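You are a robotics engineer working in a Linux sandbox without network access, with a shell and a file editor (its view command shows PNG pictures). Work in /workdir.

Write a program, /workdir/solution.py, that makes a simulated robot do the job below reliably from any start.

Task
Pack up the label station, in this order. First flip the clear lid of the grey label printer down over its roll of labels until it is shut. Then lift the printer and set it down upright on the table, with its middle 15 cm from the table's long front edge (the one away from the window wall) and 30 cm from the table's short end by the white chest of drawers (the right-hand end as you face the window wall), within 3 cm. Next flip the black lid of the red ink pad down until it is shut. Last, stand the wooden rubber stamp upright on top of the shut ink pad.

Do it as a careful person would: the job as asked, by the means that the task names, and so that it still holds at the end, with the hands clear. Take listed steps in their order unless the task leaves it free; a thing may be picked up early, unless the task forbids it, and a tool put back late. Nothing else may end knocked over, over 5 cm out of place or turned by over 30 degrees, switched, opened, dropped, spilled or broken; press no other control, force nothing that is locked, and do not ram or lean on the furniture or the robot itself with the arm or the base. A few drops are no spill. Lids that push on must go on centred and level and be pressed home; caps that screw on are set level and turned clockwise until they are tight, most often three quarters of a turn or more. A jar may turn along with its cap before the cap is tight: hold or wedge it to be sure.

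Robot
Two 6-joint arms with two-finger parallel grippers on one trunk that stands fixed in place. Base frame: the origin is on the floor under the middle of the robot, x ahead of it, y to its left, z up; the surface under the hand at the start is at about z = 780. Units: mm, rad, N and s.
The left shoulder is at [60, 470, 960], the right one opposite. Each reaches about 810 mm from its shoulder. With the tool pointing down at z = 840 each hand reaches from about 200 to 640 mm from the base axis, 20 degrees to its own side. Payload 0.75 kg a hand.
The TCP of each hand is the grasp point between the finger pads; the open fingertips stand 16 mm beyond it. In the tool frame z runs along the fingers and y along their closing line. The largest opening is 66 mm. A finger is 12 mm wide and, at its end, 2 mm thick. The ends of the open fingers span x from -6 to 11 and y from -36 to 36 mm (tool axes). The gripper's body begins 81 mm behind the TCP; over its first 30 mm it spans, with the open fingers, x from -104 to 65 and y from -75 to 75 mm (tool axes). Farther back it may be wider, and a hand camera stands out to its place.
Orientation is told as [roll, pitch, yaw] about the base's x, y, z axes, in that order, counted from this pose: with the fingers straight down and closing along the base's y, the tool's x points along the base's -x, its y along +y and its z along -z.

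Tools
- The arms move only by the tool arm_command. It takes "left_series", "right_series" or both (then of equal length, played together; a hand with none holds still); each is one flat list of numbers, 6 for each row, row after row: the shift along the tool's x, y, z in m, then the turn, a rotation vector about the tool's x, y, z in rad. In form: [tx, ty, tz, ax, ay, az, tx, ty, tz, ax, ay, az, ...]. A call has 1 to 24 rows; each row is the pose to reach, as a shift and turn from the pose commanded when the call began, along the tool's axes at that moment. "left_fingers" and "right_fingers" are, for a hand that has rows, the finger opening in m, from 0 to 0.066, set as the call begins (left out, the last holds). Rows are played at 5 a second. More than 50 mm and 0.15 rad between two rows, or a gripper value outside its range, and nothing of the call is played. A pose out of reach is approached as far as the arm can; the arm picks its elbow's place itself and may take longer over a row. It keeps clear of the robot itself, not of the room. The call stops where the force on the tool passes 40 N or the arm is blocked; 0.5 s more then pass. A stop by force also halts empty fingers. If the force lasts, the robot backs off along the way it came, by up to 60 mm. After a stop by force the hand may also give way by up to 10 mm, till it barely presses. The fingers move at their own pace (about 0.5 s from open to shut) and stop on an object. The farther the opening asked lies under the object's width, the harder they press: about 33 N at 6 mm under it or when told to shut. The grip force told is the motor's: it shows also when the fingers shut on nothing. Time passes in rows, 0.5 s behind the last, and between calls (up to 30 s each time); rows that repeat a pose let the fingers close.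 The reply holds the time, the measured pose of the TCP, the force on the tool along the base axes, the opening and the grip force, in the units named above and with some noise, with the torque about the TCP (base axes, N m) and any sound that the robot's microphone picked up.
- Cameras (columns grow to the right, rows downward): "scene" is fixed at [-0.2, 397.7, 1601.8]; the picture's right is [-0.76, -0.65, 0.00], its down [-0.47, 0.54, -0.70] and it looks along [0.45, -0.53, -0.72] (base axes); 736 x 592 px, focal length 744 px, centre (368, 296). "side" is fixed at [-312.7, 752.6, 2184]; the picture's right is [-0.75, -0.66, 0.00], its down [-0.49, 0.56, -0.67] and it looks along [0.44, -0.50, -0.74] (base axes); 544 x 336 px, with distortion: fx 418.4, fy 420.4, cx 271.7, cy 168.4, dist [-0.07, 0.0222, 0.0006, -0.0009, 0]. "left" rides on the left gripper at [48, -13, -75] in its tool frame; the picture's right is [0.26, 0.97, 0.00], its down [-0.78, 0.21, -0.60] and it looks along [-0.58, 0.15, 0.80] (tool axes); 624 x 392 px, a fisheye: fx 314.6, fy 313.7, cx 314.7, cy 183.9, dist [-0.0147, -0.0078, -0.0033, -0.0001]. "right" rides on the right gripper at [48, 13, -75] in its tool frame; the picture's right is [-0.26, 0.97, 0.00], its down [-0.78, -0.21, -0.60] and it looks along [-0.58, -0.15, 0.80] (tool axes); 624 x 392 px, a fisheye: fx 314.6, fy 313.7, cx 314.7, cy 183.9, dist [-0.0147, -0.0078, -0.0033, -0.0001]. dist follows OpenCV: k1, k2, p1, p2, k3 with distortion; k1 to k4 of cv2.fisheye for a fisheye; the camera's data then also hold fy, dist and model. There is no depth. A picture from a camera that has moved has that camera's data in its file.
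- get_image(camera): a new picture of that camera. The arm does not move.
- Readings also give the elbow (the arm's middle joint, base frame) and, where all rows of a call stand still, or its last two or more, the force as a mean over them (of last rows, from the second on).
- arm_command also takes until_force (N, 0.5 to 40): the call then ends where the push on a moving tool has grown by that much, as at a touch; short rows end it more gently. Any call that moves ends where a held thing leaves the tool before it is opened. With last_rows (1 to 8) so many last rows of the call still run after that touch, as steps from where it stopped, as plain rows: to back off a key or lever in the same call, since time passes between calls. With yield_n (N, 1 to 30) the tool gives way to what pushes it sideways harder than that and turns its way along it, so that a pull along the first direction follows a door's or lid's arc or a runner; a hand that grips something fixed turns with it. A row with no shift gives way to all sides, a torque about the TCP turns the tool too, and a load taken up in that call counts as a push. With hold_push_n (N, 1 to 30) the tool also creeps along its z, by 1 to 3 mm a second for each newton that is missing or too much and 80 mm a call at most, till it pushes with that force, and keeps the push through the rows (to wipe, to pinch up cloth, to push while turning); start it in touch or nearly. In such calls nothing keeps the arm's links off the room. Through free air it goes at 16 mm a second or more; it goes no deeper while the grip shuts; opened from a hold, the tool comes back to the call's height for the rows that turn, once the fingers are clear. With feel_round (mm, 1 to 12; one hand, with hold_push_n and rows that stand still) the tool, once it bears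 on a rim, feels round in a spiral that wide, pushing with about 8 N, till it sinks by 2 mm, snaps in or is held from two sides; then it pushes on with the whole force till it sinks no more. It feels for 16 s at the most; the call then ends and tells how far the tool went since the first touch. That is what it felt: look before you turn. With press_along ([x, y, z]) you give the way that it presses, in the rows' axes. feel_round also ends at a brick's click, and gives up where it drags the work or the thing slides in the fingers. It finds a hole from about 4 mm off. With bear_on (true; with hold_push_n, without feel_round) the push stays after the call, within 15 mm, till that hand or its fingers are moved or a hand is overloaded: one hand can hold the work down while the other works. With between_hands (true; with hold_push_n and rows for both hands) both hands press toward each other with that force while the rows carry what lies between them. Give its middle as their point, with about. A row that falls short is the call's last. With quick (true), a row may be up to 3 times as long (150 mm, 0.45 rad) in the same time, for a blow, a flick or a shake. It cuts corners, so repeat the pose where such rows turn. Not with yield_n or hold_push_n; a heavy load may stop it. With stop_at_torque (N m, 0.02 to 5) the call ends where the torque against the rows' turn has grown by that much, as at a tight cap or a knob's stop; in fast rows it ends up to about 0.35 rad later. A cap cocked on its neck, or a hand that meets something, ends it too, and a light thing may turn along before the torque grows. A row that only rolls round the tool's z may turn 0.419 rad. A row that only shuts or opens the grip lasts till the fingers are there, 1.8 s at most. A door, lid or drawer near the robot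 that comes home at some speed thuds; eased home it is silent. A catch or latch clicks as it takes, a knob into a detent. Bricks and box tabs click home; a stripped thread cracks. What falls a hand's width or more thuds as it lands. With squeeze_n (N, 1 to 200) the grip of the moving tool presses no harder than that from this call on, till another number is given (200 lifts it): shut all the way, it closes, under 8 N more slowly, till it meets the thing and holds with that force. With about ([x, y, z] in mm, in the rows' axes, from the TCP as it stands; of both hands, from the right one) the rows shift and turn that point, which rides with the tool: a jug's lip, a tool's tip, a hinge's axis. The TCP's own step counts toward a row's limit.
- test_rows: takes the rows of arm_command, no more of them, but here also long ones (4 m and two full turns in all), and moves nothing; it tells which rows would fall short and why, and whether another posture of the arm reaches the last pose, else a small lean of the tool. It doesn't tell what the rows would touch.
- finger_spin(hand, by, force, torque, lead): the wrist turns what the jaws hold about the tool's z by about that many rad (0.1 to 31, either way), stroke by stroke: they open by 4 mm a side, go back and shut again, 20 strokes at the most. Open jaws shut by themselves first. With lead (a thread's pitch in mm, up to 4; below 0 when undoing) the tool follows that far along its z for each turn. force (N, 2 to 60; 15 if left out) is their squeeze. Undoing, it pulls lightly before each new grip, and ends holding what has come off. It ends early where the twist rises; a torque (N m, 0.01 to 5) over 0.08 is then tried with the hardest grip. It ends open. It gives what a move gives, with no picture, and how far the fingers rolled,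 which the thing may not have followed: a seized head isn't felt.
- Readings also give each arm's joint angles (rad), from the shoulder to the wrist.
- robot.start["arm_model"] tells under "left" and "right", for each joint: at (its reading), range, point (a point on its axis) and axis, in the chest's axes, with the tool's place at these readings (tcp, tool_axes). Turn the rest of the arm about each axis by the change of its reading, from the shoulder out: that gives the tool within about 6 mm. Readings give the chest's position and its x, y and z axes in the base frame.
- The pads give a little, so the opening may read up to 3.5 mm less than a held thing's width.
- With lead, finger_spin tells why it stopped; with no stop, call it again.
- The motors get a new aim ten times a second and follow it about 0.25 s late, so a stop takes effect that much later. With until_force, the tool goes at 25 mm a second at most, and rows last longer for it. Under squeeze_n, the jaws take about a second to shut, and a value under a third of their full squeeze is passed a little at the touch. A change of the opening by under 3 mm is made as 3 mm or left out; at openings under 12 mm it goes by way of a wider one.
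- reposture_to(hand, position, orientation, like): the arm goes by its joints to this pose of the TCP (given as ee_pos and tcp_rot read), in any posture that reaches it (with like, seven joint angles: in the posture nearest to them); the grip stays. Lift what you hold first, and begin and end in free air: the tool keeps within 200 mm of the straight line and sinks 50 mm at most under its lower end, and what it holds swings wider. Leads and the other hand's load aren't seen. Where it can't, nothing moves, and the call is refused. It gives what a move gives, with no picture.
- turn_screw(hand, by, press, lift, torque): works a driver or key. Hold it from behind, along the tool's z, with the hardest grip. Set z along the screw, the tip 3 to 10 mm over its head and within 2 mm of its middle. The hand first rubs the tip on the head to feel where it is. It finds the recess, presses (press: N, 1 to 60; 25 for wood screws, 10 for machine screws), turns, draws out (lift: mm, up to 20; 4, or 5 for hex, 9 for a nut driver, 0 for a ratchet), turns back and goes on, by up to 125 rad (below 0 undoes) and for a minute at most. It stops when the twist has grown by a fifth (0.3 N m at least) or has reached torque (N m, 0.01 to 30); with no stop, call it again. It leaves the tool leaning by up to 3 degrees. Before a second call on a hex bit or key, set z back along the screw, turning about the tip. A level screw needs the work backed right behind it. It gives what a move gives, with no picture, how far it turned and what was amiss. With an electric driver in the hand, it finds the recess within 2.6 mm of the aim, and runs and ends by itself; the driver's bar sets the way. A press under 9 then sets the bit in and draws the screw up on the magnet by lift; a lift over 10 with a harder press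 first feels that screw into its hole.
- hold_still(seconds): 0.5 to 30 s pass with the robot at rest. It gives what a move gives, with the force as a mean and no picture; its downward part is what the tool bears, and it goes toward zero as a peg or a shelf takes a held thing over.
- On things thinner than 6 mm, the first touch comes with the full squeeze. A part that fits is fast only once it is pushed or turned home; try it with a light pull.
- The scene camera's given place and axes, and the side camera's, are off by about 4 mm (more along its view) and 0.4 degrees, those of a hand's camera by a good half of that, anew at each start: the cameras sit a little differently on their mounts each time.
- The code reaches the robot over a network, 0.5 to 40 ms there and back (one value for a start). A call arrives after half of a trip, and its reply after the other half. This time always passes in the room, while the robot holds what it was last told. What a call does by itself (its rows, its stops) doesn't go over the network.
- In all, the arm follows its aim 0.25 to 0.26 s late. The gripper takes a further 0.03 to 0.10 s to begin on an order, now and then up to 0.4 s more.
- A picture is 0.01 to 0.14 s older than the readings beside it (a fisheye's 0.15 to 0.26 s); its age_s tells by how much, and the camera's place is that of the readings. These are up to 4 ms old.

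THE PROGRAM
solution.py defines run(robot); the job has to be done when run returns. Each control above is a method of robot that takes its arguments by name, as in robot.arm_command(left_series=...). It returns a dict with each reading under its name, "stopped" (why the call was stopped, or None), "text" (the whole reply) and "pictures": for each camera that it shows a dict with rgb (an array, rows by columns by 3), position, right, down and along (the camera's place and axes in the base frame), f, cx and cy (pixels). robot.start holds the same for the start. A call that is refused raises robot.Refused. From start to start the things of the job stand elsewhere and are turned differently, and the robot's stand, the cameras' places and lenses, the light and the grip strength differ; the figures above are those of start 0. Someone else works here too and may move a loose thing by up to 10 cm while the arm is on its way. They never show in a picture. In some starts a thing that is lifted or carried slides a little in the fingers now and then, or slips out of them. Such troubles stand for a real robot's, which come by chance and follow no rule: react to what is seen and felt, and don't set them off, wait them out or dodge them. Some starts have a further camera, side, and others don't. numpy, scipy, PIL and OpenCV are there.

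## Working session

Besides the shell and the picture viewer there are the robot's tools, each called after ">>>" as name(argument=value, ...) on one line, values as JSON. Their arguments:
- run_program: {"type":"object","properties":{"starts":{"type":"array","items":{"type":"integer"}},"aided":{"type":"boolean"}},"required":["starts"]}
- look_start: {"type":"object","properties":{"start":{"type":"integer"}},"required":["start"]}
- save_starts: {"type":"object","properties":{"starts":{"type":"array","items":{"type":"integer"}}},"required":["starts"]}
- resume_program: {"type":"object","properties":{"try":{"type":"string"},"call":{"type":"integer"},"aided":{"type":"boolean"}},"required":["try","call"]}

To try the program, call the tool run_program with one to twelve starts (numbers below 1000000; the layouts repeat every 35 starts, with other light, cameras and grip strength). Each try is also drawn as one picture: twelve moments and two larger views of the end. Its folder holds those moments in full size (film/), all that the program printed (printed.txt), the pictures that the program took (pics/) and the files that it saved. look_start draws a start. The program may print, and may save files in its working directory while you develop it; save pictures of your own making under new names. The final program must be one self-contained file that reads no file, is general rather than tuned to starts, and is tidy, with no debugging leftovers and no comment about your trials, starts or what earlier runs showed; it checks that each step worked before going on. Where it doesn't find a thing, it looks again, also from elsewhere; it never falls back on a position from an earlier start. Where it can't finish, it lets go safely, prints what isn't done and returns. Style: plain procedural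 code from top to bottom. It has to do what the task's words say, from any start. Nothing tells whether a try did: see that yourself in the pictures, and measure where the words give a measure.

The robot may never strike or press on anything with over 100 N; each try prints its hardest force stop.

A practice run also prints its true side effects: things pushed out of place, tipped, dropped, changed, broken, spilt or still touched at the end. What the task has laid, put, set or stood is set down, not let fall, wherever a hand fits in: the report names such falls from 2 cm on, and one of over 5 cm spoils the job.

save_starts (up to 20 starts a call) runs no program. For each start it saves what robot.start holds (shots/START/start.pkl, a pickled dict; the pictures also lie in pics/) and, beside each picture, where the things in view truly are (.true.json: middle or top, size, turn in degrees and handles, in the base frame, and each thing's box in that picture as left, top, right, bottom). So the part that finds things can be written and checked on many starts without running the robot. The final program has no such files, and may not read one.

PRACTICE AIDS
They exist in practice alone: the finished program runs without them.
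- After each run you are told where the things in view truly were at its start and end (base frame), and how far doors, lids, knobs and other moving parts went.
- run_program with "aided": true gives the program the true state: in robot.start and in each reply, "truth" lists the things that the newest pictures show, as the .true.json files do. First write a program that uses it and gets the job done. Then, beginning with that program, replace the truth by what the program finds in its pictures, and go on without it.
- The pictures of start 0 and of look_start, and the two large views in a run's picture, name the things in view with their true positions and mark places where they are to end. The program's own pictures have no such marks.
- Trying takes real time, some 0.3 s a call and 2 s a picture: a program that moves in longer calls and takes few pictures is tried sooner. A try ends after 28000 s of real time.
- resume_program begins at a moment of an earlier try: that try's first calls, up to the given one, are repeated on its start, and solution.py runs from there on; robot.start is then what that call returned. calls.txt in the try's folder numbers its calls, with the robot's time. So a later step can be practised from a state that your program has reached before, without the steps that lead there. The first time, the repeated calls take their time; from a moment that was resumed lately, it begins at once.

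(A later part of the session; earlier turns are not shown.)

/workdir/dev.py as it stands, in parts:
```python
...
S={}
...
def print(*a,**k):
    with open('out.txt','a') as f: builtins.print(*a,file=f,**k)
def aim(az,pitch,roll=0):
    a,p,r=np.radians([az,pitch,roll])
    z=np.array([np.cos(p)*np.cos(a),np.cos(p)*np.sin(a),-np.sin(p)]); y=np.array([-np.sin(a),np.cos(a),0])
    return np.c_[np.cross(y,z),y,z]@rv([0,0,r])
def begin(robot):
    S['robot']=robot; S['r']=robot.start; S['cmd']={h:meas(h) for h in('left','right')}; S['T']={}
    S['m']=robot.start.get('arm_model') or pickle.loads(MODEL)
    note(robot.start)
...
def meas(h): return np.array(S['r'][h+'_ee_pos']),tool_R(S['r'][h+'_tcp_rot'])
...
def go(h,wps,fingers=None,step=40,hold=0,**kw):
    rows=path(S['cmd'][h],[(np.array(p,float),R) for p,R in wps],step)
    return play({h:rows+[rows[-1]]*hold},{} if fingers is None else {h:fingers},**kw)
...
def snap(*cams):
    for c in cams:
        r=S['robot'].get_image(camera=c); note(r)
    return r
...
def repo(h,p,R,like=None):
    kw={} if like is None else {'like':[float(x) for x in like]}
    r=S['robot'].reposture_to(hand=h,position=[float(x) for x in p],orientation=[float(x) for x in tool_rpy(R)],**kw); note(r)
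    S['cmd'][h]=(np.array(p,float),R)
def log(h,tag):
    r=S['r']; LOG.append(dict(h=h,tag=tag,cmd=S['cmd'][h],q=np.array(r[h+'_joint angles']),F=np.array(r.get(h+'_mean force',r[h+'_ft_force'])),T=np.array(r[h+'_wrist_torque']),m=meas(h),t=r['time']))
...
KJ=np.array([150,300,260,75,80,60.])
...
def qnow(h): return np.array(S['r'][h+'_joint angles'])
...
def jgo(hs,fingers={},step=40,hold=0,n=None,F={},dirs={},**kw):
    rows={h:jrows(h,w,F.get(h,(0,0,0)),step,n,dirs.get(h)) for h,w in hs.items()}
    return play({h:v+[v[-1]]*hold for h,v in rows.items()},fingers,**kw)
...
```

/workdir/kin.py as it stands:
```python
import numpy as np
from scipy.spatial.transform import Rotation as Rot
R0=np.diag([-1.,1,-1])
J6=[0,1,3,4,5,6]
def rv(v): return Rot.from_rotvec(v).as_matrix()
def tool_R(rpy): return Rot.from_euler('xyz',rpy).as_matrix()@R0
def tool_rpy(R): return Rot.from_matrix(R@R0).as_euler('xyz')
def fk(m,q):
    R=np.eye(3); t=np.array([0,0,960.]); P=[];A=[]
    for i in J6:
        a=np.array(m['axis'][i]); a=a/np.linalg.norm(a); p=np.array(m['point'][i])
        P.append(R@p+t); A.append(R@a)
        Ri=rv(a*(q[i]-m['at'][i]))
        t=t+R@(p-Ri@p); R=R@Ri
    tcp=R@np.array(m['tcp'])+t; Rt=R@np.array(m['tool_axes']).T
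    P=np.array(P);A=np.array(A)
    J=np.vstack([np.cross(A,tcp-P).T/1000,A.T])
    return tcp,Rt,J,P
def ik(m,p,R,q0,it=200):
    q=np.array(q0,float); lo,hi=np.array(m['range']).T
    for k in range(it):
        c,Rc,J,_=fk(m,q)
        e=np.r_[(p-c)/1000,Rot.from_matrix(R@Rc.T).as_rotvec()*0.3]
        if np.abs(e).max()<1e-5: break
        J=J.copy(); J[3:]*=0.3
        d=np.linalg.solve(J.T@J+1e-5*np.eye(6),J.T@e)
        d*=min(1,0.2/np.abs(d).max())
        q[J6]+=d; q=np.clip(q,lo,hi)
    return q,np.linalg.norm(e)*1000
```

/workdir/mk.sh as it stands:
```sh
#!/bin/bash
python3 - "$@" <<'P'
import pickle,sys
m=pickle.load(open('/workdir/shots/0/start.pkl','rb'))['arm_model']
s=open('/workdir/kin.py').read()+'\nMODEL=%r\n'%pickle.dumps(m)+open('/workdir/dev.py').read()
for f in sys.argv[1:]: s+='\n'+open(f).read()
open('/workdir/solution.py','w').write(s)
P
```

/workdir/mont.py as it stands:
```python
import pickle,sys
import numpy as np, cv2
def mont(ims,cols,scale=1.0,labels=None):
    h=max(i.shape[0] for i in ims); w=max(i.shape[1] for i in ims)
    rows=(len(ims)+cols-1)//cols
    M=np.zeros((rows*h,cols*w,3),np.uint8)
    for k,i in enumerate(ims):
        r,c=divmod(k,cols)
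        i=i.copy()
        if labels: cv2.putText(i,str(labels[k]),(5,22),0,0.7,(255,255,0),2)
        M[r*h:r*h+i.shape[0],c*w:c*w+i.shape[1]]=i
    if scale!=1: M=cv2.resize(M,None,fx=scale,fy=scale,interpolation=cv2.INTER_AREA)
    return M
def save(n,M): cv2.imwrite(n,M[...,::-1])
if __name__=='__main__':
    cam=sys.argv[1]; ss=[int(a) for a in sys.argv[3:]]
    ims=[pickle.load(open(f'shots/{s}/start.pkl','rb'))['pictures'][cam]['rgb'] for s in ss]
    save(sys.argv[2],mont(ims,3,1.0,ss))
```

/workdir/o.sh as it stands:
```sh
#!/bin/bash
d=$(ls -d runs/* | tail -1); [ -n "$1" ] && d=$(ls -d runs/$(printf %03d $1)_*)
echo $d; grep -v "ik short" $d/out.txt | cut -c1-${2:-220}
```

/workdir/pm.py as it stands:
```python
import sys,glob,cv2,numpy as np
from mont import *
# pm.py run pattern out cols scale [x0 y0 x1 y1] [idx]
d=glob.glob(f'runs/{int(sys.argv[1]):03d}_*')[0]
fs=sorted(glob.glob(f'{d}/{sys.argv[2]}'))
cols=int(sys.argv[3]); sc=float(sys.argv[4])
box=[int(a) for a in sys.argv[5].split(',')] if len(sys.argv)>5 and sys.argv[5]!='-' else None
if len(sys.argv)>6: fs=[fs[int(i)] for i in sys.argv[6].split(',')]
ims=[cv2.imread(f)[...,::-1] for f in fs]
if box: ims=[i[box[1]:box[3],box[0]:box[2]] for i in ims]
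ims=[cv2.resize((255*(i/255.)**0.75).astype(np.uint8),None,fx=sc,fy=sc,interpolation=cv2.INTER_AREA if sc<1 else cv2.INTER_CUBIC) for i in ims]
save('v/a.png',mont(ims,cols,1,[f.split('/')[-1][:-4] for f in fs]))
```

View /workdir/v/a.png

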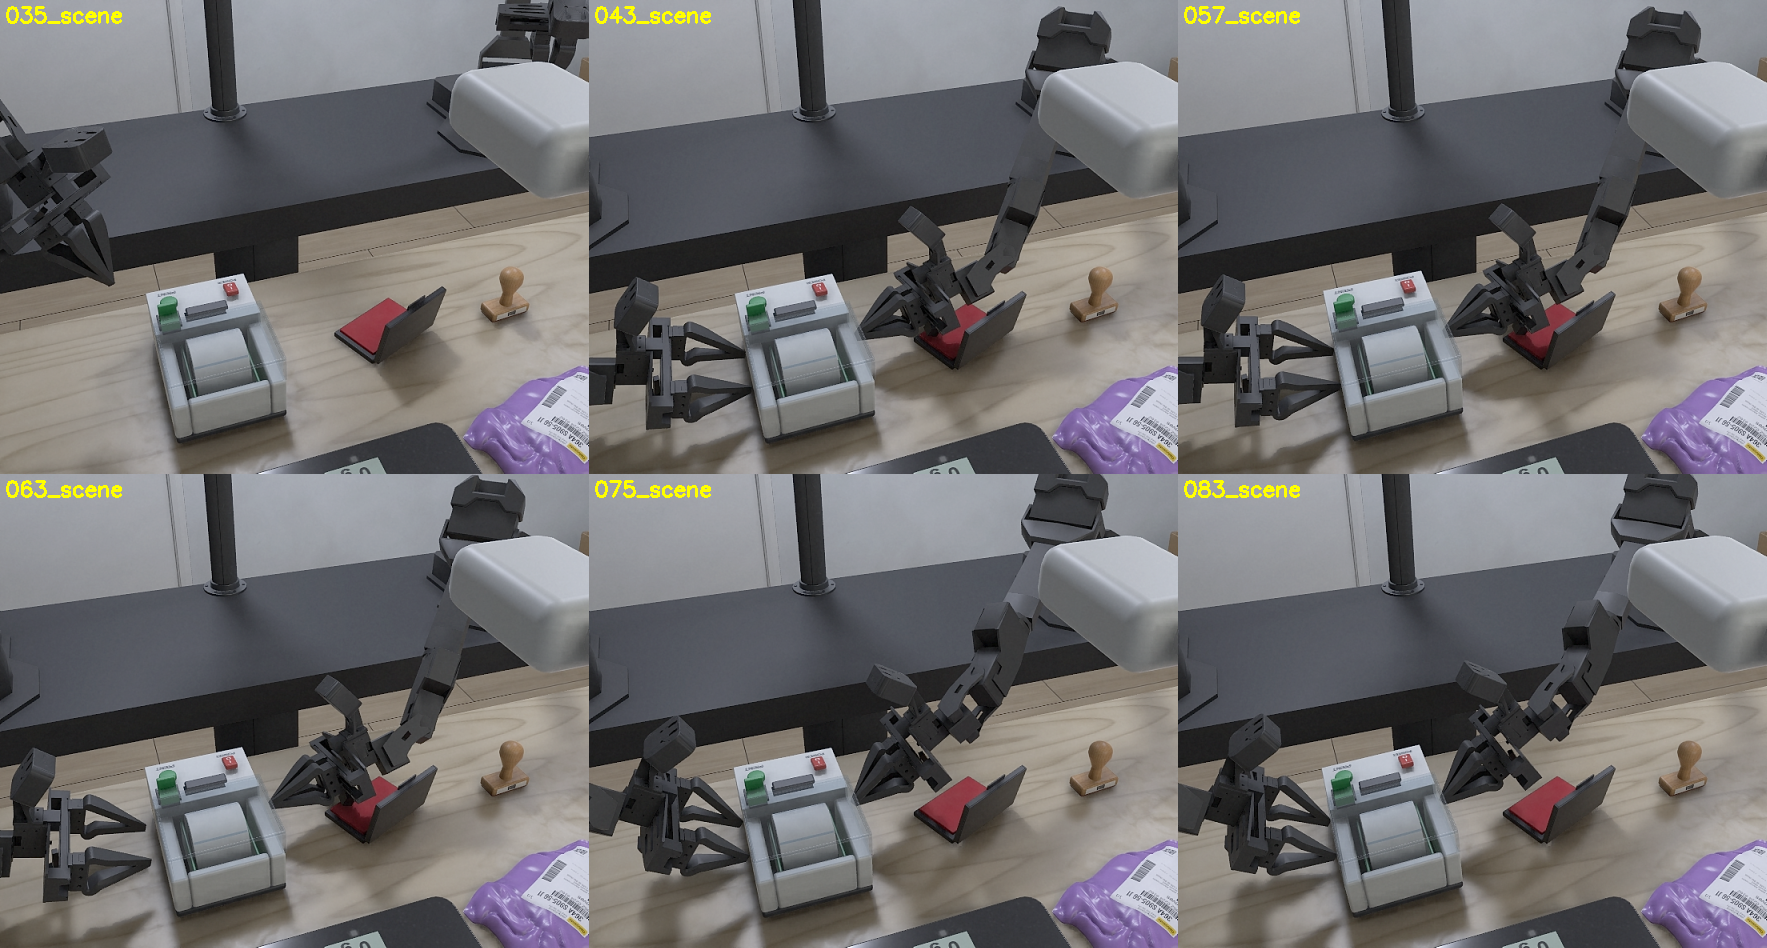

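```bash
cd /workdir && cat > plot.py <<'E'
import numpy as np, cv2
def scat(x,y,c=None,title='',xl=None,yl=None,w=300,h=260,big=None):
    im=np.full((h,w,3),255,np.uint8); x=np.array(x,float); y=np.array(y,float)
    xl=xl or (x.min()-1e-6,x.max()+1e-6); yl=yl or (y.min()-1e-6,y.max()+1e-6)
    X=lambda v:int(10+(v-xl[0])/(xl[1]-xl[0])*(w-20)); Y=lambda v:int(h-15-(v-yl[0])/(yl[1]-yl[0])*(h-35))
    cv2.line(im,(X(0),0),(X(0),h),(200,200,200)); cv2.line(im,(0,Y(0)),(w,Y(0)),(200,200,200))
    for i in range(len(x)):
        k=0 if c is None else float(np.clip(c[i],0,1))
        cv2.circle(im,(X(x[i]),Y(y[i])),4 if big is not None and big[i] else 2,(int(255*k),0,int(255*(1-k))),1 if big is not None and big[i] else -1)
    cv2.putText(im,title,(3,12),0,0.42,(0,0,0)); cv2.putText(im,'x %.3g..%.3g y %.3g..%.3g'%(*xl,*yl),(3,h-3),0,0.4,(0,100,0)); cv2.rectangle(im,(0,0),(w-1,h-1),(0,0,0))
    return im
E
cat > an2.py <<'E'
import pickle,sys,glob
from kin import *
from plot import *; from mont import *
ims=[]
np.set_printoptions(precision=2,suppress=True,linewidth=200)
for i,d in enumerate(sorted(glob.glob('runs/017_*'))):
    L,M=pickle.load(open(d+'/log.pkl','rb'))
    D=[];T=[];r=[];sp=[];H=[];re=[]
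    for e in L:
        m=M[e['h']]; qc,err=ik(m,*e['cmd'],e['q']); p,R,J,P=fk(m,e['q'])
        D.append(1000*(e['q']-qc)[J6]); T.append(J.T@np.r_[e['F'],e['T']]); r.append(np.linalg.norm((P[4]+100*R[:,2]-P[0])[:2])); sp.append(e['tag'][1]); H.append(e['h']=='left')
    D=np.array(D);T=np.array(T);r=np.array(r);H=np.array(H)
    for j in range(6): ims.append(scat(D[:,j],T[:,j],(r-350)/350,d[5:]+' j%d'%j,(-50,50),[(-1,1),(-8,8),(-4,4),(-2,2),(-2,2),(-1,1)][j],big=np.array(sp)>10))
save('v/a.png',mont(ims,6))
E
python3 an2.py
```

```text
(no output)
```

View /workdir/v/a.png

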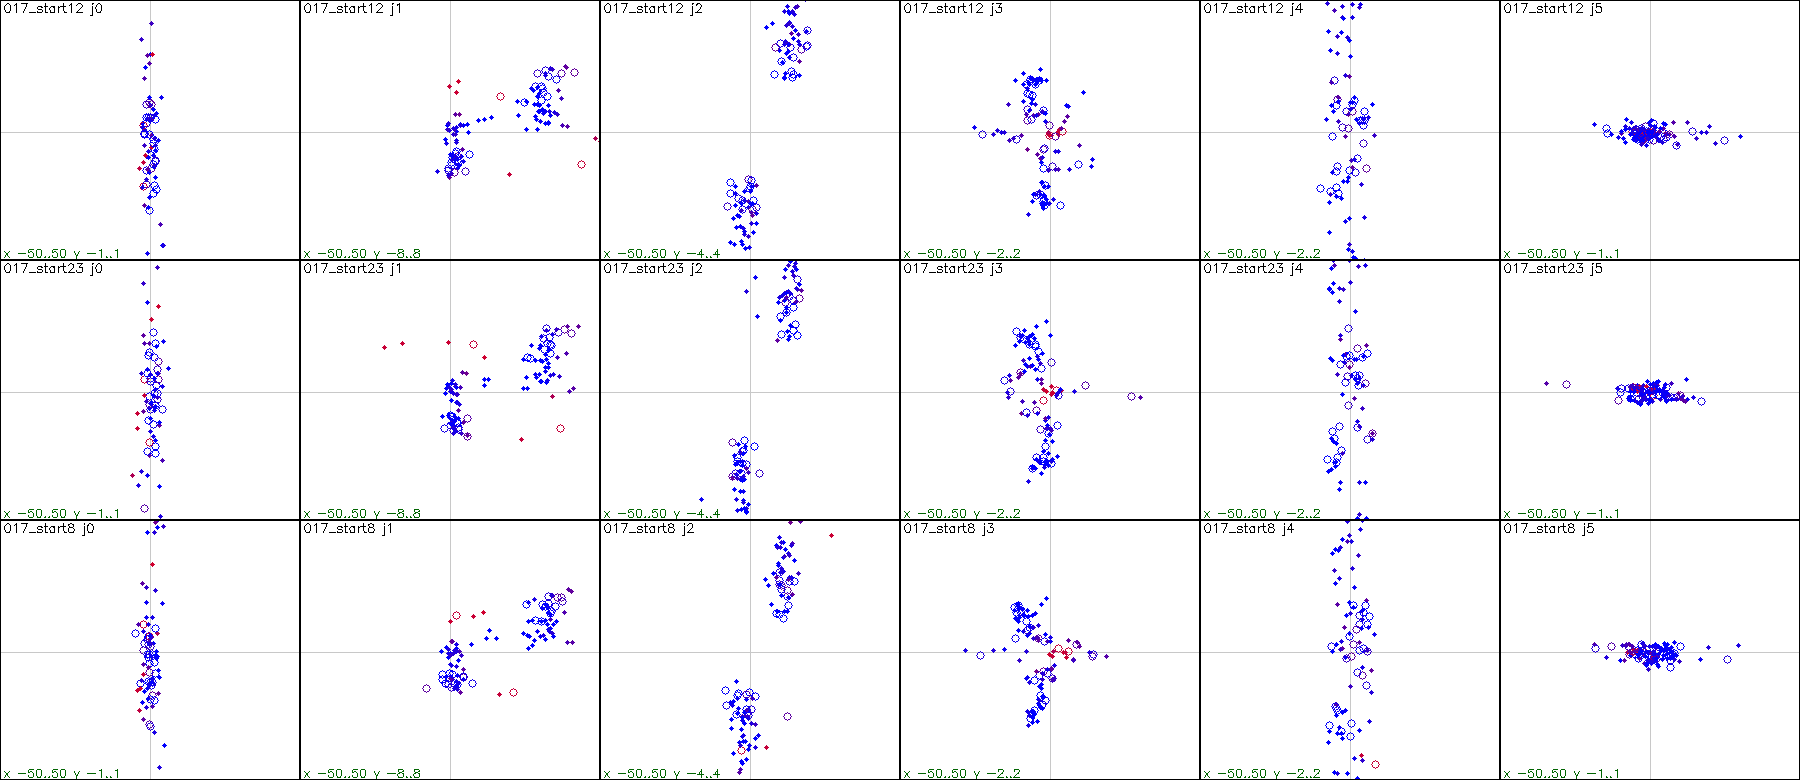

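```bash
cd /workdir && cat > ctl.py <<'E'
H=('left','right')
def Rz(deg): return rv([0,0,np.radians(deg)])
def tipnow(h):
    p,R=meas(h); return p+16*R[:,2]
def lag(h):
    q=qnow(h); return (q-ik(S['m'][h],*S['cmd'][h],q)[0])[J6]
def inner_force():
    """horizontal force on the right hand, from how far the two waists are twisted"""
    A=[];b=[]
    for h,sg in(('left',-1),('right',1)):
        r=(tipnow(h)-np.array(S['m'][h]['point'][0]))/1000; az=np.array(S['m'][h]['axis'][0])[2]
        A.append(sg*az*np.array([-r[1],r[0]])); b.append(KJ[0]*lag(h)[0])
    return np.linalg.solve(A,b)
def trim(h,e,gain):
    st=S['J'][h]; p,R=fk(S['m'][h],st['q'])[:2]; t=p+16*R[:,2]
    _,Rm,J,P=fk(S['m'][h],qnow(h)); J=np.vstack([np.cross(J[3:].T,t-P).T/1000,J[3:]*0.15])
    w=Rot.from_matrix(R@Rm.T).as_rotvec()*0.15
    st['trim']-=gain*np.linalg.solve(J.T@J+1e-4*np.eye(6),J.T@np.r_[e/1000,w])
def want(h):
    p,R=fk(S['m'][h],S['J'][h]['q'])[:2]; return p+16*R[:,2]
def settle(hs,n=2,tol=1.5):
    for k in range(n):
        e={h:want(h)-tipnow(h) for h in hs}
        if max(np.linalg.norm(v) for v in e.values())<tol: break
        for h in hs: trim(h,e[h],0.9)
        jgo({h:[hs[h]] for h in hs})
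def sq(poses,u,N,W,fb=True,dirs={}):
    """one step of the two-hand hold; u: from the left hand to the right"""
    G=S['G']
    r=jgo({h:[poses[h]] for h in H},F={'left':-u*(N+G['dn'])-[0,0,W],'right':u*(N+G['dn'])-[0,0,W]},step=5,dirs=dirs)
    f=inner_force(); G['f']=f; G['N']=f@u[:2]
    if fb and not r:
        e={h:want(h)-tipnow(h) for h in H}; c=(e['left']+e['right'])@u/2
        for h in H: trim(h,e[h]+u*(c-e[h]@u),0.5)
        G['dn']+=0.6*(N-G['N'])
    return r
def b3(tag='',pic=True):
    f=lambda v,w=4,p=0:' '.join('%*.*f'%(w,p,x) for x in v)
    o='%-5s'%tag
    for h in H:
        r=S['r']; F=r[h+'_ft_force']
        o+=' %s z%4.0f e%s |F|%2.0f lag%s;'%(h[0].upper(),tipnow(h)[2],f(tipnow(h)-want(h),3),np.linalg.norm(F),f(1000*lag(h)[[1,2,4]],3))
    o+=' f '+f(inner_force(),3)
    if pic:
        snap('scene'); t=S['T']['label printer']; o+=' P %s yaw %d tilt %d z %d'%(f(t['centre'][:2]),t['yaw'],t['tilt'],t['foot_top_z'][0])
    print(o)
def straddle(corner,az,pitch,w,z,sx,sy):
    a,b=w*abs(np.sin(np.radians(az))),w*abs(np.cos(np.radians(az)))
    return np.array([corner[0]+sx*a/2,corner[1]+sy*b/2,z]),aim(az,pitch)
E
cat > e11.py <<'E'
def run(robot):
    begin(robot); snap('scene')
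    for pl,pr,N in [(45,40,18),(25,25,18)]:
        repo('left',[300,150,1020],aim(-50,70)); repo('right',[430,-330,1000],aim(90,50)); S['J']={}
        c=np.array(S['T']['label printer']['centre']); c[2]=0; print('==',pl,pr,c)
        g={'left':straddle(c+[-81,65,0],-55,pl,36,828,1,-1),'right':straddle(c+[109,-65,0],108,pr,50,815,-1,1)}
        u=np.array([190,-130,0.]); u/=np.linalg.norm(u); sg={'left':-1,'right':1}
        P=lambda out,z:{h:(g[h][0]+sg[h]*u*out+[0,0,z],g[h][1]) for h in H}
        jgo({h:[P(40,110)[h],P(22,0)[h]] for h in H},fingers={'left':36,'right':50},hold=1); b3('free')
        settle(P(22,0)); b3('free')
        S['G']=dict(dn=0)
        for o in (14,8,4,2): sq(P(o,0),u,0,0,False); b3(o,False)
        for n in (5,10,N,N): sq(P(2,0),u,n,0); b3('N%d'%n)
        for z,W in ((1,2),(2,4),(4,6),(7,7),(10,7),(13,7),(16,7),(19,7)):
            sq(P(2,z),u,N,W); b3('z%d'%z)
        for z,W in ((14,7),(9,7),(4,5),(0,2),(0,0)): sq(P(2,z),u,N,W); b3('z%d'%z)
        sq(P(2,0),u,0,0,False)
        jgo({h:[P(25,0)[h],P(40,110)[h]] for h in H}); snap('scene')
E
./mk.sh ctl.py e11.py; grep -n . runs/016*/calls.txt | sed -n 1,12p
```

```text
1:1 1.6 s arm_command
2:2 5.7 s arm_command
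3:3 9.8 s arm_command
4:4 12.1 s arm_command
5:5 13.4 s arm_command
6:6 13.4 s get_image
7:7 17.9 s arm_command
8:8 17.9 s get_image
9:9 20.1 s arm_command
10:10 22.0 s arm_command
11:11 22.0 s get_image
12:12 23.9 s arm_command
```

>>> resume_program(try="016_start12", call=6, aided=true)

```text
start 12: the program ran to its end; ended at 71 s after 97 calls; force stops 5, the hardest at 40 N; side effects: none; picture: runs/018_start12/film.png
truly, at the start (base frame, mm): printer lid middle [553.0, -125.0, 890.0], turned to 105.0 degrees (shut 0.0, open 105.0); label printer middle [405.0, -125.0, 820.0], turned -90.0 degrees; sorting table top [706.0, 257.0, 780.0], turned -90.0 degrees; ink pad lid middle [345.0, 214.0, 822.0], turned to 100.3 degrees (shut 0.0, open 178.0); rubber stamp middle [515.0, 308.0, 819.0], turned -153.0 degrees; ink pad middle [389.0, 192.0, 787.0], turned 63.0 degrees; printer power switch middle [356.0, -85.0, 859.0], turned to -12.0 degrees (shut -12.0, open 12.0); print key middle [357.0, -165.0, 858.0], slid to -0.0 (shut 0.0, open 3.0); printer lid latch middle [392.0, -170.0, 864.0], slid to -0.0 (shut 0.0, open 6.0); label roll middle [449.0, -125.0, 828.0], turned 0.0 degrees; mailing bag middle [665.0, 241.0, 793.0], turned -164.0 degrees
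truly, at the end (base frame, mm): printer lid middle [452.0, -122.0, 868.0], turned to -0.0 degrees (shut 0.0, open 105.0); label printer middle [398.0, -127.0, 820.0], turned -85.0 degrees; sorting table top [706.0, 257.0, 780.0], turned -90.0 degrees; ink pad lid middle [345.0, 214.0, 822.0], turned to 100.3 degrees (shut 0.0, open 178.0); rubber stamp middle [515.0, 308.0, 819.0], turned -153.0 degrees; ink pad middle [389.0, 192.0, 787.0], turned 63.0 degrees; printer power switch middle [346.0, -91.0, 859.0], turned to -12.0 degrees (shut -12.0, open 12.0); label roll middle [447.0, -125.0, 828.0], turned 5.0 degrees; printer lid latch middle [389.0, -173.0, 864.0], slid to -0.0 (shut 0.0, open 6.0); delivery card middle [630.0, -260.0, 780.0], turned -90.0 degrees; print key middle [354.0, -171.0, 858.0], slid to -0.0 (shut 0.0, open 3.0); parcel scale tare button middle [655.0, -101.0, 809.0], slid to -0.0 (shut 0.0, open 2.0); parcel scale middle [770.0, -20.0, 794.0], turned -90.0 degrees
truly, parts that move: printer lid turns from 0 (shut) to 105 (open) degrees: 105 at the start, -0 to 105 on the way, -0 at the end; ink pad lid turns from 0 (shut) to 178 (open) degrees: 100.3 at the start, 100.3 to 100.3 on the way, 100.3 at the end; printer power switch turns from -12 (shut) to 12 (open) degrees: -12 at the start, -12 to -12 on the way, -12 at the end; print key slides from 0 (shut) to 3 (open) mm: -0 at the start, -0 to -0 on the way, -0 at the end; printer lid latch slides from 0 (shut) to 6 (open) mm: -0 at the start, -0 to -0 on the way, -0 at the end; parcel scale tare button slides from 0 (shut) to 2 (open) mm: -0 at the start, -0 to -0 on the way, -0 at the end
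```

```bash
cd /workdir && ./o.sh
```

```text
runs/018_start12
== 45 40 [ 405. -125.    0.]
free  L z 830 e -0  -1   2 |F|15 lag  4  10   9; R z 819 e  0  -2   4 |F| 7 lag -4   1   5; f   2  -0 P  405 -125 yaw -90 tilt 0 z 780
free  L z 829 e  1  -2   1 |F| 5 lag  6   2   5; R z 810 e -2   0  -5 |F|20 lag  5   9   1; f   1  -0 P  405 -125 yaw -90 tilt 0 z 780
14    L z 827 e -2   1  -1 |F|16 lag  4  14  -1; R z 811 e -1   1  -4 |F|23 lag 44  -1   4; f   1  -1
8     L z 826 e -0   2  -2 |F|15 lag  5  17  -5; R z 809 e -1   0  -6 |F|22 lag 44   3  -2; f   1  -1
4     L z 825 e  1   4  -3 |F|20 lag  5  20  -3; R z 809 e  2  -1  -6 |F|24 lag 47  -6   0; f   1  -2
2     L z 824 e  2   5  -4 |F|21 lag  6  20   1; R z 809 e  3  -2  -6 |F|26 lag 48  -4  -3; f   1  -3
N5    L z 826 e  6   4  -2 |F|19 lag  8  14   5; R z 810 e  2  -2  -5 |F|21 lag 44  -6 -10; f   3  -7 P  404 -125 yaw -90 tilt 0 z 780
N10   L z 826 e  5   3  -2 |F|22 lag 11  20   5; R z 811 e  1  -1  -4 |F|28 lag 47 -10 -19; f   6 -10 P  403 -126 yaw -90 tilt 0 z 780
N18   L z 826 e  2   1  -2 |F|26 lag 16  28   4; R z 811 e -3  -1  -4 |F|34 lag 44 -12 -29; f  13 -13 P  399 -127 yaw -89 tilt 0 z 780
N18   L z 826 e  1   0  -2 |F|27 lag 16  32   2; R z 811 e -4  -1  -4 |F|39 lag 48 -11 -25; f  12 -13 P  399 -128 yaw -89 tilt 0 z 780
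  >> ['stopped in row 1 (right hand): the force on the tool passed its limit at 40 N (the readings are from after the stop); the commanded pose is now the measured one']
z1    L z 825 e -2  -0  -4 |F| 7 lag -0  -2  -0; R z 812 e -6  -2  -4 |F| 6 lag -1   2  -1; f   0   0 P  397 -129 yaw -88 tilt 0 z 780
z2    L z 830 e  0  -4   0 |F|15 lag 64  32   3; R z 821 e -4   0   4 |F|32 lag 40  -2 -25; f  14 -13 P  399 -130 yaw -87 tilt 3 z 778
z4    L z 830 e -1  -4  -2 |F|19 lag 71  32   1; R z 823 e -3   1   4 |F|25 lag 40  -0 -25; f  14 -12 P  399 -129 yaw -86 tilt 4 z 778
z7    L z 830 e  0  -3  -5 |F|20 lag 81  31   0; R z 826 e -3   2   4 |F|28 lag 39  -1 -22; f  14 -12 P  400 -128 yaw -86 tilt 4 z 777
z10   L z 830 e  0  -2  -8 |F|24 lag 93  29   1; R z 828 e -2   3   3 |F|29 lag 38  -0 -24; f  13 -11 P  401 -127 yaw -86 tilt 4 z 777
z13   L z 829 e  1  -1 -12 |F|29 lag106  28   0; R z 831 e -1   3   3 |F|27 lag 36   2 -28; f  13 -12 P  401 -126 yaw -86 tilt 5 z 777
  >> ['stopped in row 1 (left hand): the arm was blocked (hand on something outside); the commanded pose is now the measured one']
z16   L z 829 e  2   2 -15 |F| 2 lag  1  -1  -0; R z 832 e  1   1   1 |F|12 lag -1   2  -1; f   0  -0 P  403 -126 yaw -88 tilt 0 z 780
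  >> ['stopped in row 2 (left hand): the arm was blocked (hand on something outside); the commanded pose is now the measured one']
z19   L z 830 e -1   0 -17 |F| 4 lag -1  -1   2; R z 838 e -2   1   4 |F| 5 lag  1   0   0; f  -0   0 P  400 -127 yaw -87 tilt 0 z 780
z14   L z 830 e -0   0 -12 |F|20 lag 80  16  17; R z 838 e -2   6   9 |F|17 lag-12  -1 -16; f  13 -10 P  400 -125 yaw -86 tilt 0 z 780
z9    L z 833 e  1  -1  -4 |F|26 lag 78  10  16; R z 837 e  0   6  13 |F|22 lag-28  -5 -21; f  14  -9 P  402 -125 yaw -85 tilt 1 z 780
z4    L z 832 e  2  -1   0 |F|23 lag 68  12  12; R z 830 e  1   6  11 |F|22 lag-32 -14 -13; f  14 -10 P  402 -125 yaw -85 tilt 1 z 780
z0    L z 833 e  2  -1   5 |F|14 lag 53  13   7; R z 821 e  1   6   6 |F|24 lag-36 -20 -15; f  15  -9 P  402 -125 yaw -85 tilt 1 z 780
z0    L z 833 e  2  -1   5 |F|15 lag 42  12   5; R z 819 e  1   6   4 |F|30 lag-36 -27 -16; f  14  -9 P  402 -125 yaw -85 tilt 1 z 780
== 25 25 [ 402. -124.    0.]
free  L z 828 e -0  -1  -0 |F|15 lag  6  10 -10; R z 813 e -1  -2  -2 |F| 7 lag  6   4  -5; f   1  -0 P  402 -124 yaw -85 tilt 0 z 780
free  L z 830 e  1  -1   2 |F| 8 lag  8   3  -5; R z 815 e -1   1  -0 |F| 3 lag 14   6   1; f   0  -0 P  402 -124 yaw -85 tilt 0 z 780
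14    L z 828 e  0   1   0 |F|16 lag  6  13   3; R z 816 e  3   1   1 |F|24 lag 52  -6   3; f   0  -1
8     L z 828 e -0   2   0 |F|16 lag  3  17   5; R z 817 e  4   0   2 |F|25 lag 49  -6   0; f   0  -1
4     L z 828 e -0   2  -0 |F|16 lag  4  17   6; R z 817 e  7  -2   2 |F|26 lag 51 -10  -1; f   1  -3
2     L z 828 e  0   2   0 |F|16 lag  4  14   2; R z 817 e  8  -3   2 |F|27 lag 49 -10  -4; f   2  -3
N5    L z 829 e  4   2   1 |F|16 lag  5  16  -5; R z 817 e  5  -1   2 |F|28 lag 42  -2 -14; f   4  -6 P  400 -124 yaw -86 tilt 0 z 780
N10   L z 830 e  4   1   2 |F|21 lag  9  16  -7; R z 818 e  3   1   3 |F|30 lag 39  -7 -22; f   7  -8 P  399 -123 yaw -86 tilt 0 z 780
N18   L z 830 e  2  -1   2 |F|29 lag 15  22 -10; R z 819 e -0   2   4 |F|33 lag 37 -18 -26; f  13 -11 P  396 -124 yaw -86 tilt 0 z 780
  >> ['stopped in row 1 (right hand): the force on the tool passed its limit at 40 N (the readings are from after the stop); the commanded pose is now the measured one']
N18   L z 830 e  1  -1   2 |F| 2 lag  1   1   1; R z 819 e -1   3   4 |F| 5 lag  1  -0   1; f   0   0 P  396 -125 yaw -86 tilt 0 z 780
z1    L z 830 e  0  -3   1 |F|26 lag 44  21 -12; R z 820 e -5   3   4 |F|31 lag 29  -5 -27; f  13 -11 P  394 -126 yaw -86 tilt 0 z 780
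z2    L z 831 e  0  -3   1 |F|24 lag 59  24 -18; R z 821 e -5   3   4 |F|36 lag 32  -6 -25; f  14 -10 P  394 -126 yaw -86 tilt 1 z 780
z4    L z 832 e  1  -3   0 |F|25 lag 65  24 -16; R z 822 e -4   3   3 |F|34 lag 35 -10 -24; f  15  -9 P  394 -126 yaw -86 tilt 1 z 780
z7    L z 832 e  1  -3  -3 |F|28 lag 76  22  -9; R z 825 e -4   3   3 |F|36 lag 38 -15 -22; f  16  -9 P  395 -125 yaw -86 tilt 2 z 779
z10   L z 832 e  1  -3  -6 |F|32 lag 88  17   0; R z 828 e -4   3   3 |F|39 lag 36 -16 -20; f  16  -8 P  395 -125 yaw -86 tilt 2 z 778
z13   L z 830 e  1  -1 -11 |F|38 lag101  15  -1; R z 829 e -4   3   1 |F|37 lag 37 -17 -18; f  16  -8 P  395 -125 yaw -87 tilt 3 z 778
  >> ['stopped in row 1 (left hand): the force on the tool passed its limit at 40 N (the readings are from after the stop); the commanded pose is now the measured one']
z16   L z 830 e  1  -1 -14 |F| 3 lag -0   1   2; R z 830 e -3   1  -1 |F| 8 lag -0   1  -1; f   0   0 P  396 -125 yaw -87 tilt 0 z 780
  >> ['stopped in row 2 (left hand): the force on the tool passed its limit at 40 N (the readings are from after the stop); the commanded pose is now the measured one']
z19   L z 832 e -1   0 -15 |F| 3 lag  0   0  -2; R z 834 e -4   3  -0 |F| 4 lag  2  -2   2; f  -0   0 P  393 -124 yaw -87 tilt 0 z 780
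z14   L z 835 e  2  -0  -7 |F|26 lag 63  19 -21; R z 834 e -4   6   5 |F|15 lag-10  -1 -20; f  15  -7 P  395 -123 yaw -86 tilt 0 z 780
z9    L z 837 e  4  -1  -0 |F|27 lag 55  29 -29; R z 833 e -1   6   9 |F|17 lag-18  -5 -16; f  15  -7 P  397 -123 yaw -86 tilt 1 z 780
z4    L z 841 e  5  -2   9 |F|33 lag 35  34 -26; R z 830 e -0   6  11 |F|20 lag-29 -12 -10; f  15  -8 P  398 -124 yaw -85 tilt 2 z 780
z0    L z 845 e  6  -4  17 |F|38 lag  9  32 -15; R z 822 e  0   5   7 |F|25 lag-36 -18  -9; f  15  -9 P  398 -125 yaw -85 tilt 3 z 779
  >> ['stopped in row 1 (left hand): the force on the tool passed its limit at 40 N (the readings are from after the stop); the commanded pose is now the measured one']
z0    L z 842 e  3  -5  14 |F| 3 lag -0   1  -1; R z 820 e  1   2   5 |F| 9 lag  0   0   0; f  -0   0 P  397 -127 yaw -85 tilt 0 z 780
```

```bash
cd /workdir && ls runs/018*/pics | grep scene.png | wc -l; python3 pm.py 18 'pics/*scene.png' 3 0.8 - 3,7,11,13,25,32
```

```text
42
```

View /workdir/v/a.png

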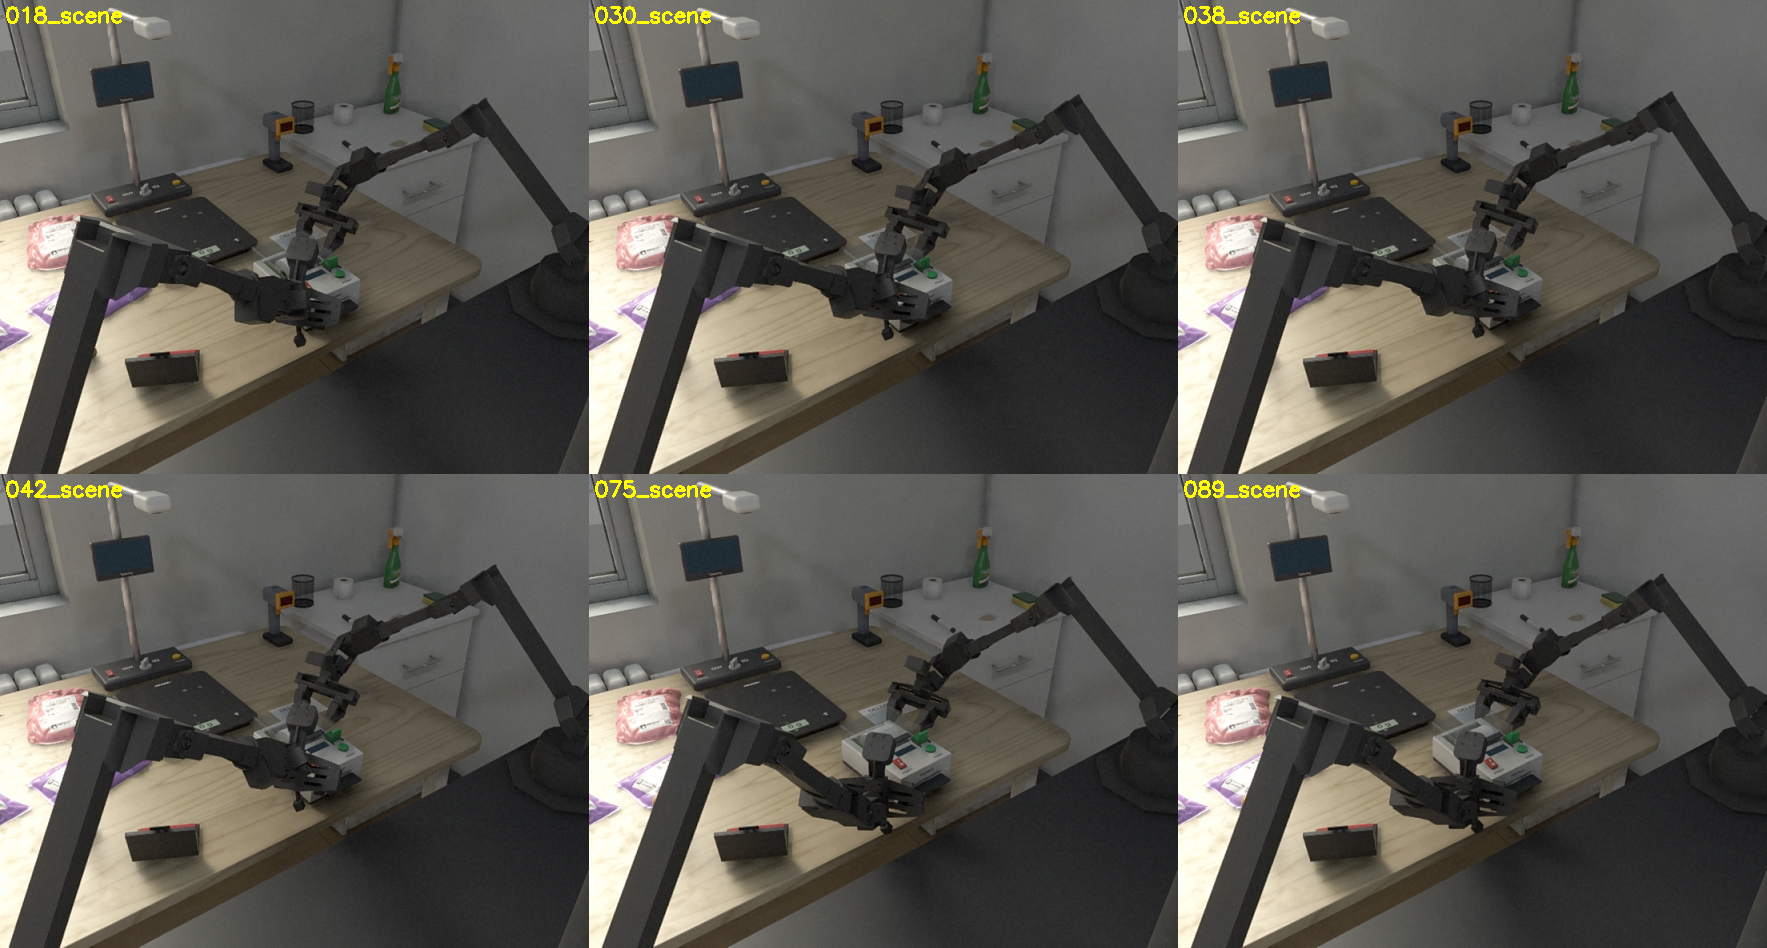

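```bash
cd /workdir && ls runs/018*/ && cat >> ctl.py <<'E'
def b4(tag='',hs=H):
    f=lambda v,w=4,p=0:' '.join('%*.*f'%(w,p,x) for x in v)
    snap('scene'); T=S['T']; t=T['label printer']
    for h in hs:
        print('%-5s'%tag,h[0],'tip',f(tipnow(h),4),'q',f(1000*qnow(h)[J6],5),'lag',f(1000*lag(h),3),'F',f(S['r'][h+'_ft_force'],3),'w %.0f'%S['r'][h+'_grip_width'], '' if h=='left' else 'P tilt %d z %d'%(t['tilt'],t['foot_top_z'][0])+' sw,key,roll '+f([T[n]['centre'][2] for n in('printer power switch','print key','label roll')],3))
E
cat > e12.py <<'E'
def run(robot):
    begin(robot); snap('scene')
    repo('left',[300,150,1020],aim(-50,70)); repo('right',[430,-330,1000],aim(90,50)); S['J']={}
    c=np.array(S['T']['label printer']['centre']); c[2]=0
    g={'left':straddle(c+[-81,65,0],-62,25,36,828,1,-1),'right':straddle(c+[109,-65,0],108,30,50,822,-1,1)}
    u=np.array([190,-130,0.]); u/=np.linalg.norm(u); sg={'left':-1,'right':1}
    P=lambda out,z:{h:(g[h][0]+sg[h]*u*out+[0,0,z],g[h][1]) for h in H}
    jgo({h:[P(40,110)[h],P(22,0)[h]] for h in H},fingers={'left':36,'right':50},hold=1); b4('free')
    S['G']=dict(dn=0); d={'right':{1:0}}
    sq(P(2,0),u,0,0,False,d); sq(P(2,0),u,8,0,False,d); sq(P(2,0),u,16,0,False,d); b4('N16')
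    for k in range(9):
        p,R=S['cmd']['left']; go('left',[(p+[0,0,7],R)],hold=1); b4(k,H if k%2 else ['left'])
        if S['r']['stopped']: break
E
./mk.sh ctl.py e12.py
```

```text
calls.txt
film
film.png
out.txt
pics
printed.txt
solution.py
```

>>> resume_program(try="016_start12", call=6, aided=true)

```text
start 12: the program ran to its end; ended at 31 s after 27 calls; force stops 0; side effects: printer lid is still touched; picture: runs/019_start12/film.png
truly, at the start (base frame, mm): printer lid middle [553.0, -125.0, 890.0], turned to 105.0 degrees (shut 0.0, open 105.0); label printer middle [405.0, -125.0, 820.0], turned -90.0 degrees; sorting table top [706.0, 257.0, 780.0], turned -90.0 degrees; ink pad lid middle [345.0, 214.0, 822.0], turned to 100.3 degrees (shut 0.0, open 178.0); rubber stamp middle [515.0, 308.0, 819.0], turned -153.0 degrees; ink pad middle [389.0, 192.0, 787.0], turned 63.0 degrees; printer power switch middle [356.0, -85.0, 859.0], turned to -12.0 degrees (shut -12.0, open 12.0); print key middle [357.0, -165.0, 858.0], slid to -0.0 (shut 0.0, open 3.0); printer lid latch middle [392.0, -170.0, 864.0], slid to -0.0 (shut 0.0, open 6.0); label roll middle [449.0, -125.0, 828.0], turned 0.0 degrees; mailing bag middle [665.0, 241.0, 793.0], turned -164.0 degrees
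truly, at the end (base frame, mm): printer lid middle [454.0, -127.0, 868.0], turned to -0.0 degrees (shut 0.0, open 105.0); label printer middle [399.0, -125.0, 820.0], turned -92.0 degrees; sorting table top [706.0, 257.0, 780.0], turned -90.0 degrees; ink pad lid middle [345.0, 214.0, 822.0], turned to 100.3 degrees (shut 0.0, open 178.0); rubber stamp middle [515.0, 308.0, 819.0], turned -153.0 degrees; ink pad middle [389.0, 192.0, 787.0], turned 63.0 degrees; label roll middle [445.0, -127.0, 828.0], turned -2.0 degrees; printer lid latch middle [384.0, -169.0, 864.0], slid to -0.0 (shut 0.0, open 6.0); print key middle [349.0, -163.0, 858.0], slid to -0.0 (shut 0.0, open 3.0); printer power switch middle [352.0, -83.0, 859.0], turned to -12.0 degrees (shut -12.0, open 12.0); delivery card middle [630.0, -260.0, 780.0], turned -90.0 degrees; parcel scale tare button middle [655.0, -101.0, 809.0], slid to -0.0 (shut 0.0, open 2.0); parcel scale middle [770.0, -20.0, 794.0], turned -90.0 degrees
truly, parts that move: printer lid turns from 0 (shut) to 105 (open) degrees: 105 at the start, -0 to 105 on the way, -0 at the end; ink pad lid turns from 0 (shut) to 178 (open) degrees: 100.3 at the start, 100.3 to 100.3 on the way, 100.3 at the end; printer power switch turns from -12 (shut) to 12 (open) degrees: -12 at the start, -12 to -12 on the way, -12 at the end; print key slides from 0 (shut) to 3 (open) mm: -0 at the start, -0 to -0 on the way, -0 at the end; printer lid latch slides from 0 (shut) to 6 (open) mm: -0 at the start, -0 to -0 on the way, -0 at the end; parcel scale tare button slides from 0 (shut) to 2 (open) mm: -0 at the start, -0 to -0 on the way, -0 at the end
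```

```bash
cd /workdir && ./o.sh
```

```text
runs/019_start12
  >> ["left hand out of reach, approached as far as the arm can: row 6 (row 6: the arm can't take that pose from this posture; short by 18.0 mm and 0.07 rad)"]
free  l tip  307   -4  955 q  1112   168  1991 -1054    61  1110 lag  -9 -454  85 2000 -482 -1944 F  -3   3   3 w 36 
free  r tip  518 -202  897 q   175   775  1232  1031  1468 -2023 lag -17 -106 -66 -40 103 147 F   5  -0   5 w 50 P tilt 0 z 780 sw,key,roll 859 858 828
N16   l tip  345   -8  956 q  1054   227  1913 -1047    59  1101 lag -13 -421 101 2000 -451 -1953 F  -6  10   4 w 36 
N16   r tip  488 -179  888 q   230   747  1332  1056  1438 -2056 lag -42 -82 -63 -37  83 143 F  28   1  -5 w 52 P tilt 0 z 780 sw,key,roll 859 858 828
0     l tip  346   -9  958 q  1052   227  1906  -923    61   974 lag -15 -403  92 2121 -433 -2080 F  -4   9   1 w 36 
1     l tip  347  -10  962 q  1052   227  1887  -667    80   716 lag -15 -386  72 2374 -398 -2335 F  -2   9  -2 w 36 
1     r tip  487 -178  889 q   230   744  1335  1056  1440 -2056 lag -42 -85 -60 -37  85 143 F  23   0  -3 w 52 P tilt 0 z 780 sw,key,roll 859 858 828
2     l tip  348  -11  964 q  1049   227  1871  -476    99   524 lag -18 -368  55 2562 -363 -2523 F  -2   6  -7 w 36 
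3     l tip  350  -12  968 q  1045   225  1852  -354   124   401 lag -22 -353  35 2680 -322 -2642 F  -1   5  -7 w 36 
3     r tip  486 -178  889 q   230   744  1335  1056  1440 -2056 lag -42 -85 -60 -37  85 143 F  21  -1  -3 w 52 P tilt 0 z 780 sw,key,roll 859 858 828
4     l tip  352  -14  971 q  1045   225  1836  -305   143   353 lag -22 -337  20 2726 -286 -2686 F  -0   1  -9 w 36 
5     l tip  352  -15  976 q  1044   225  1815  -255   168   300 lag -23 -320  -1 2771 -244 -2734 F  -0   0  -9 w 36 
5     r tip  486 -178  889 q   232   742  1337  1056  1442 -2056 lag -40 -87 -58 -37  87 143 F  20  -1  -3 w 52 P tilt 0 z 780 sw,key,roll 859 858 828
6     l tip  354  -17  982 q  1044   223  1796  -223   190   269 lag -23 -306 -19 -343 585 382 F   0   0 -10 w 36 
7     l tip  355  -19  989 q  1042   220  1775  -190   215   234 lag -25 -293 -38 -315 593 352 F  -0  -0 -10 w 36 
7     r tip  486 -178  890 q   232   742  1337  1056  1442 -2056 lag -40 -87 -58 -37  87 143 F  18  -0  -2 w 52 P tilt 0 z 780 sw,key,roll 859 858 828
8     l tip  356  -19  996 q  1042   213  1759  -176   234   218 lag -25 -285 -52 -307 594 343 F  -0  -0 -11 w 36 
```

```bash
cd /workdir && sed -i "s/repo('left',\[300,150,1020\],aim(-50,70))/repo('left',[280,50,980],aim(-35,60))/; s/-62,25,36,828/-38,45,32,832/" e12.py && ./mk.sh ctl.py e12.py
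```

```text
(no output)
```

>>> resume_program(try="016_start12", call=6, aided=true)

```text
start 12: the program ran to its end; ended at 31 s after 27 calls; force stops 0; side effects: label printer is still touched; picture: runs/020_start12/film.png
truly, at the start (base frame, mm): printer lid middle [553.0, -125.0, 890.0], turned to 105.0 degrees (shut 0.0, open 105.0); label printer middle [405.0, -125.0, 820.0], turned -90.0 degrees; sorting table top [706.0, 257.0, 780.0], turned -90.0 degrees; ink pad lid middle [345.0, 214.0, 822.0], turned to 100.3 degrees (shut 0.0, open 178.0); rubber stamp middle [515.0, 308.0, 819.0], turned -153.0 degrees; ink pad middle [389.0, 192.0, 787.0], turned 63.0 degrees; printer power switch middle [356.0, -85.0, 859.0], turned to -12.0 degrees (shut -12.0, open 12.0); print key middle [357.0, -165.0, 858.0], slid to -0.0 (shut 0.0, open 3.0); printer lid latch middle [392.0, -170.0, 864.0], slid to -0.0 (shut 0.0, open 6.0); label roll middle [449.0, -125.0, 828.0], turned 0.0 degrees; mailing bag middle [665.0, 241.0, 793.0], turned -164.0 degrees
truly, at the end (base frame, mm): printer lid middle [457.0, -128.0, 873.0], turned to -0.0 degrees (shut 0.0, open 105.0); label printer middle [399.0, -126.0, 829.0], turned -90.0 degrees; sorting table top [706.0, 257.0, 780.0], turned -90.0 degrees; ink pad lid middle [345.0, 214.0, 822.0], turned to 100.3 degrees (shut 0.0, open 178.0); rubber stamp middle [515.0, 308.0, 819.0], turned -153.0 degrees; ink pad middle [389.0, 192.0, 787.0], turned 63.0 degrees; printer power switch middle [353.0, -88.0, 874.0], turned to -12.0 degrees (shut -12.0, open 12.0); label roll middle [460.0, -127.0, 833.0], turned 173.0 degrees; print key middle [353.0, -168.0, 869.0], slid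 to -0.0 (shut 0.0, open 3.0); printer lid latch middle [389.0, -173.0, 872.0], slid to -0.0 (shut 0.0, open 6.0); delivery card middle [630.0, -260.0, 780.0], turned -90.0 degrees; parcel scale tare button middle [655.0, -101.0, 809.0], slid to -0.0 (shut 0.0, open 2.0); parcel scale middle [770.0, -20.0, 794.0], turned -90.0 degrees
truly, parts that move: printer lid turns from 0 (shut) to 105 (open) degrees: 105 at the start, -0 to 105 on the way, -0 at the end; ink pad lid turns from 0 (shut) to 178 (open) degrees: 100.3 at the start, 100.3 to 100.3 on the way, 100.3 at the end; printer power switch turns from -12 (shut) to 12 (open) degrees: -12 at the start, -12 to -12 on the way, -12 at the end; print key slides from 0 (shut) to 3 (open) mm: -0 at the start, -0 to -0 on the way, -0 at the end; printer lid latch slides from 0 (shut) to 6 (open) mm: -0 at the start, -0 to -0 on the way, -0 at the end; parcel scale tare button slides from 0 (shut) to 2 (open) mm: -0 at the start, -0 to -0 on the way, -0 at the end
```

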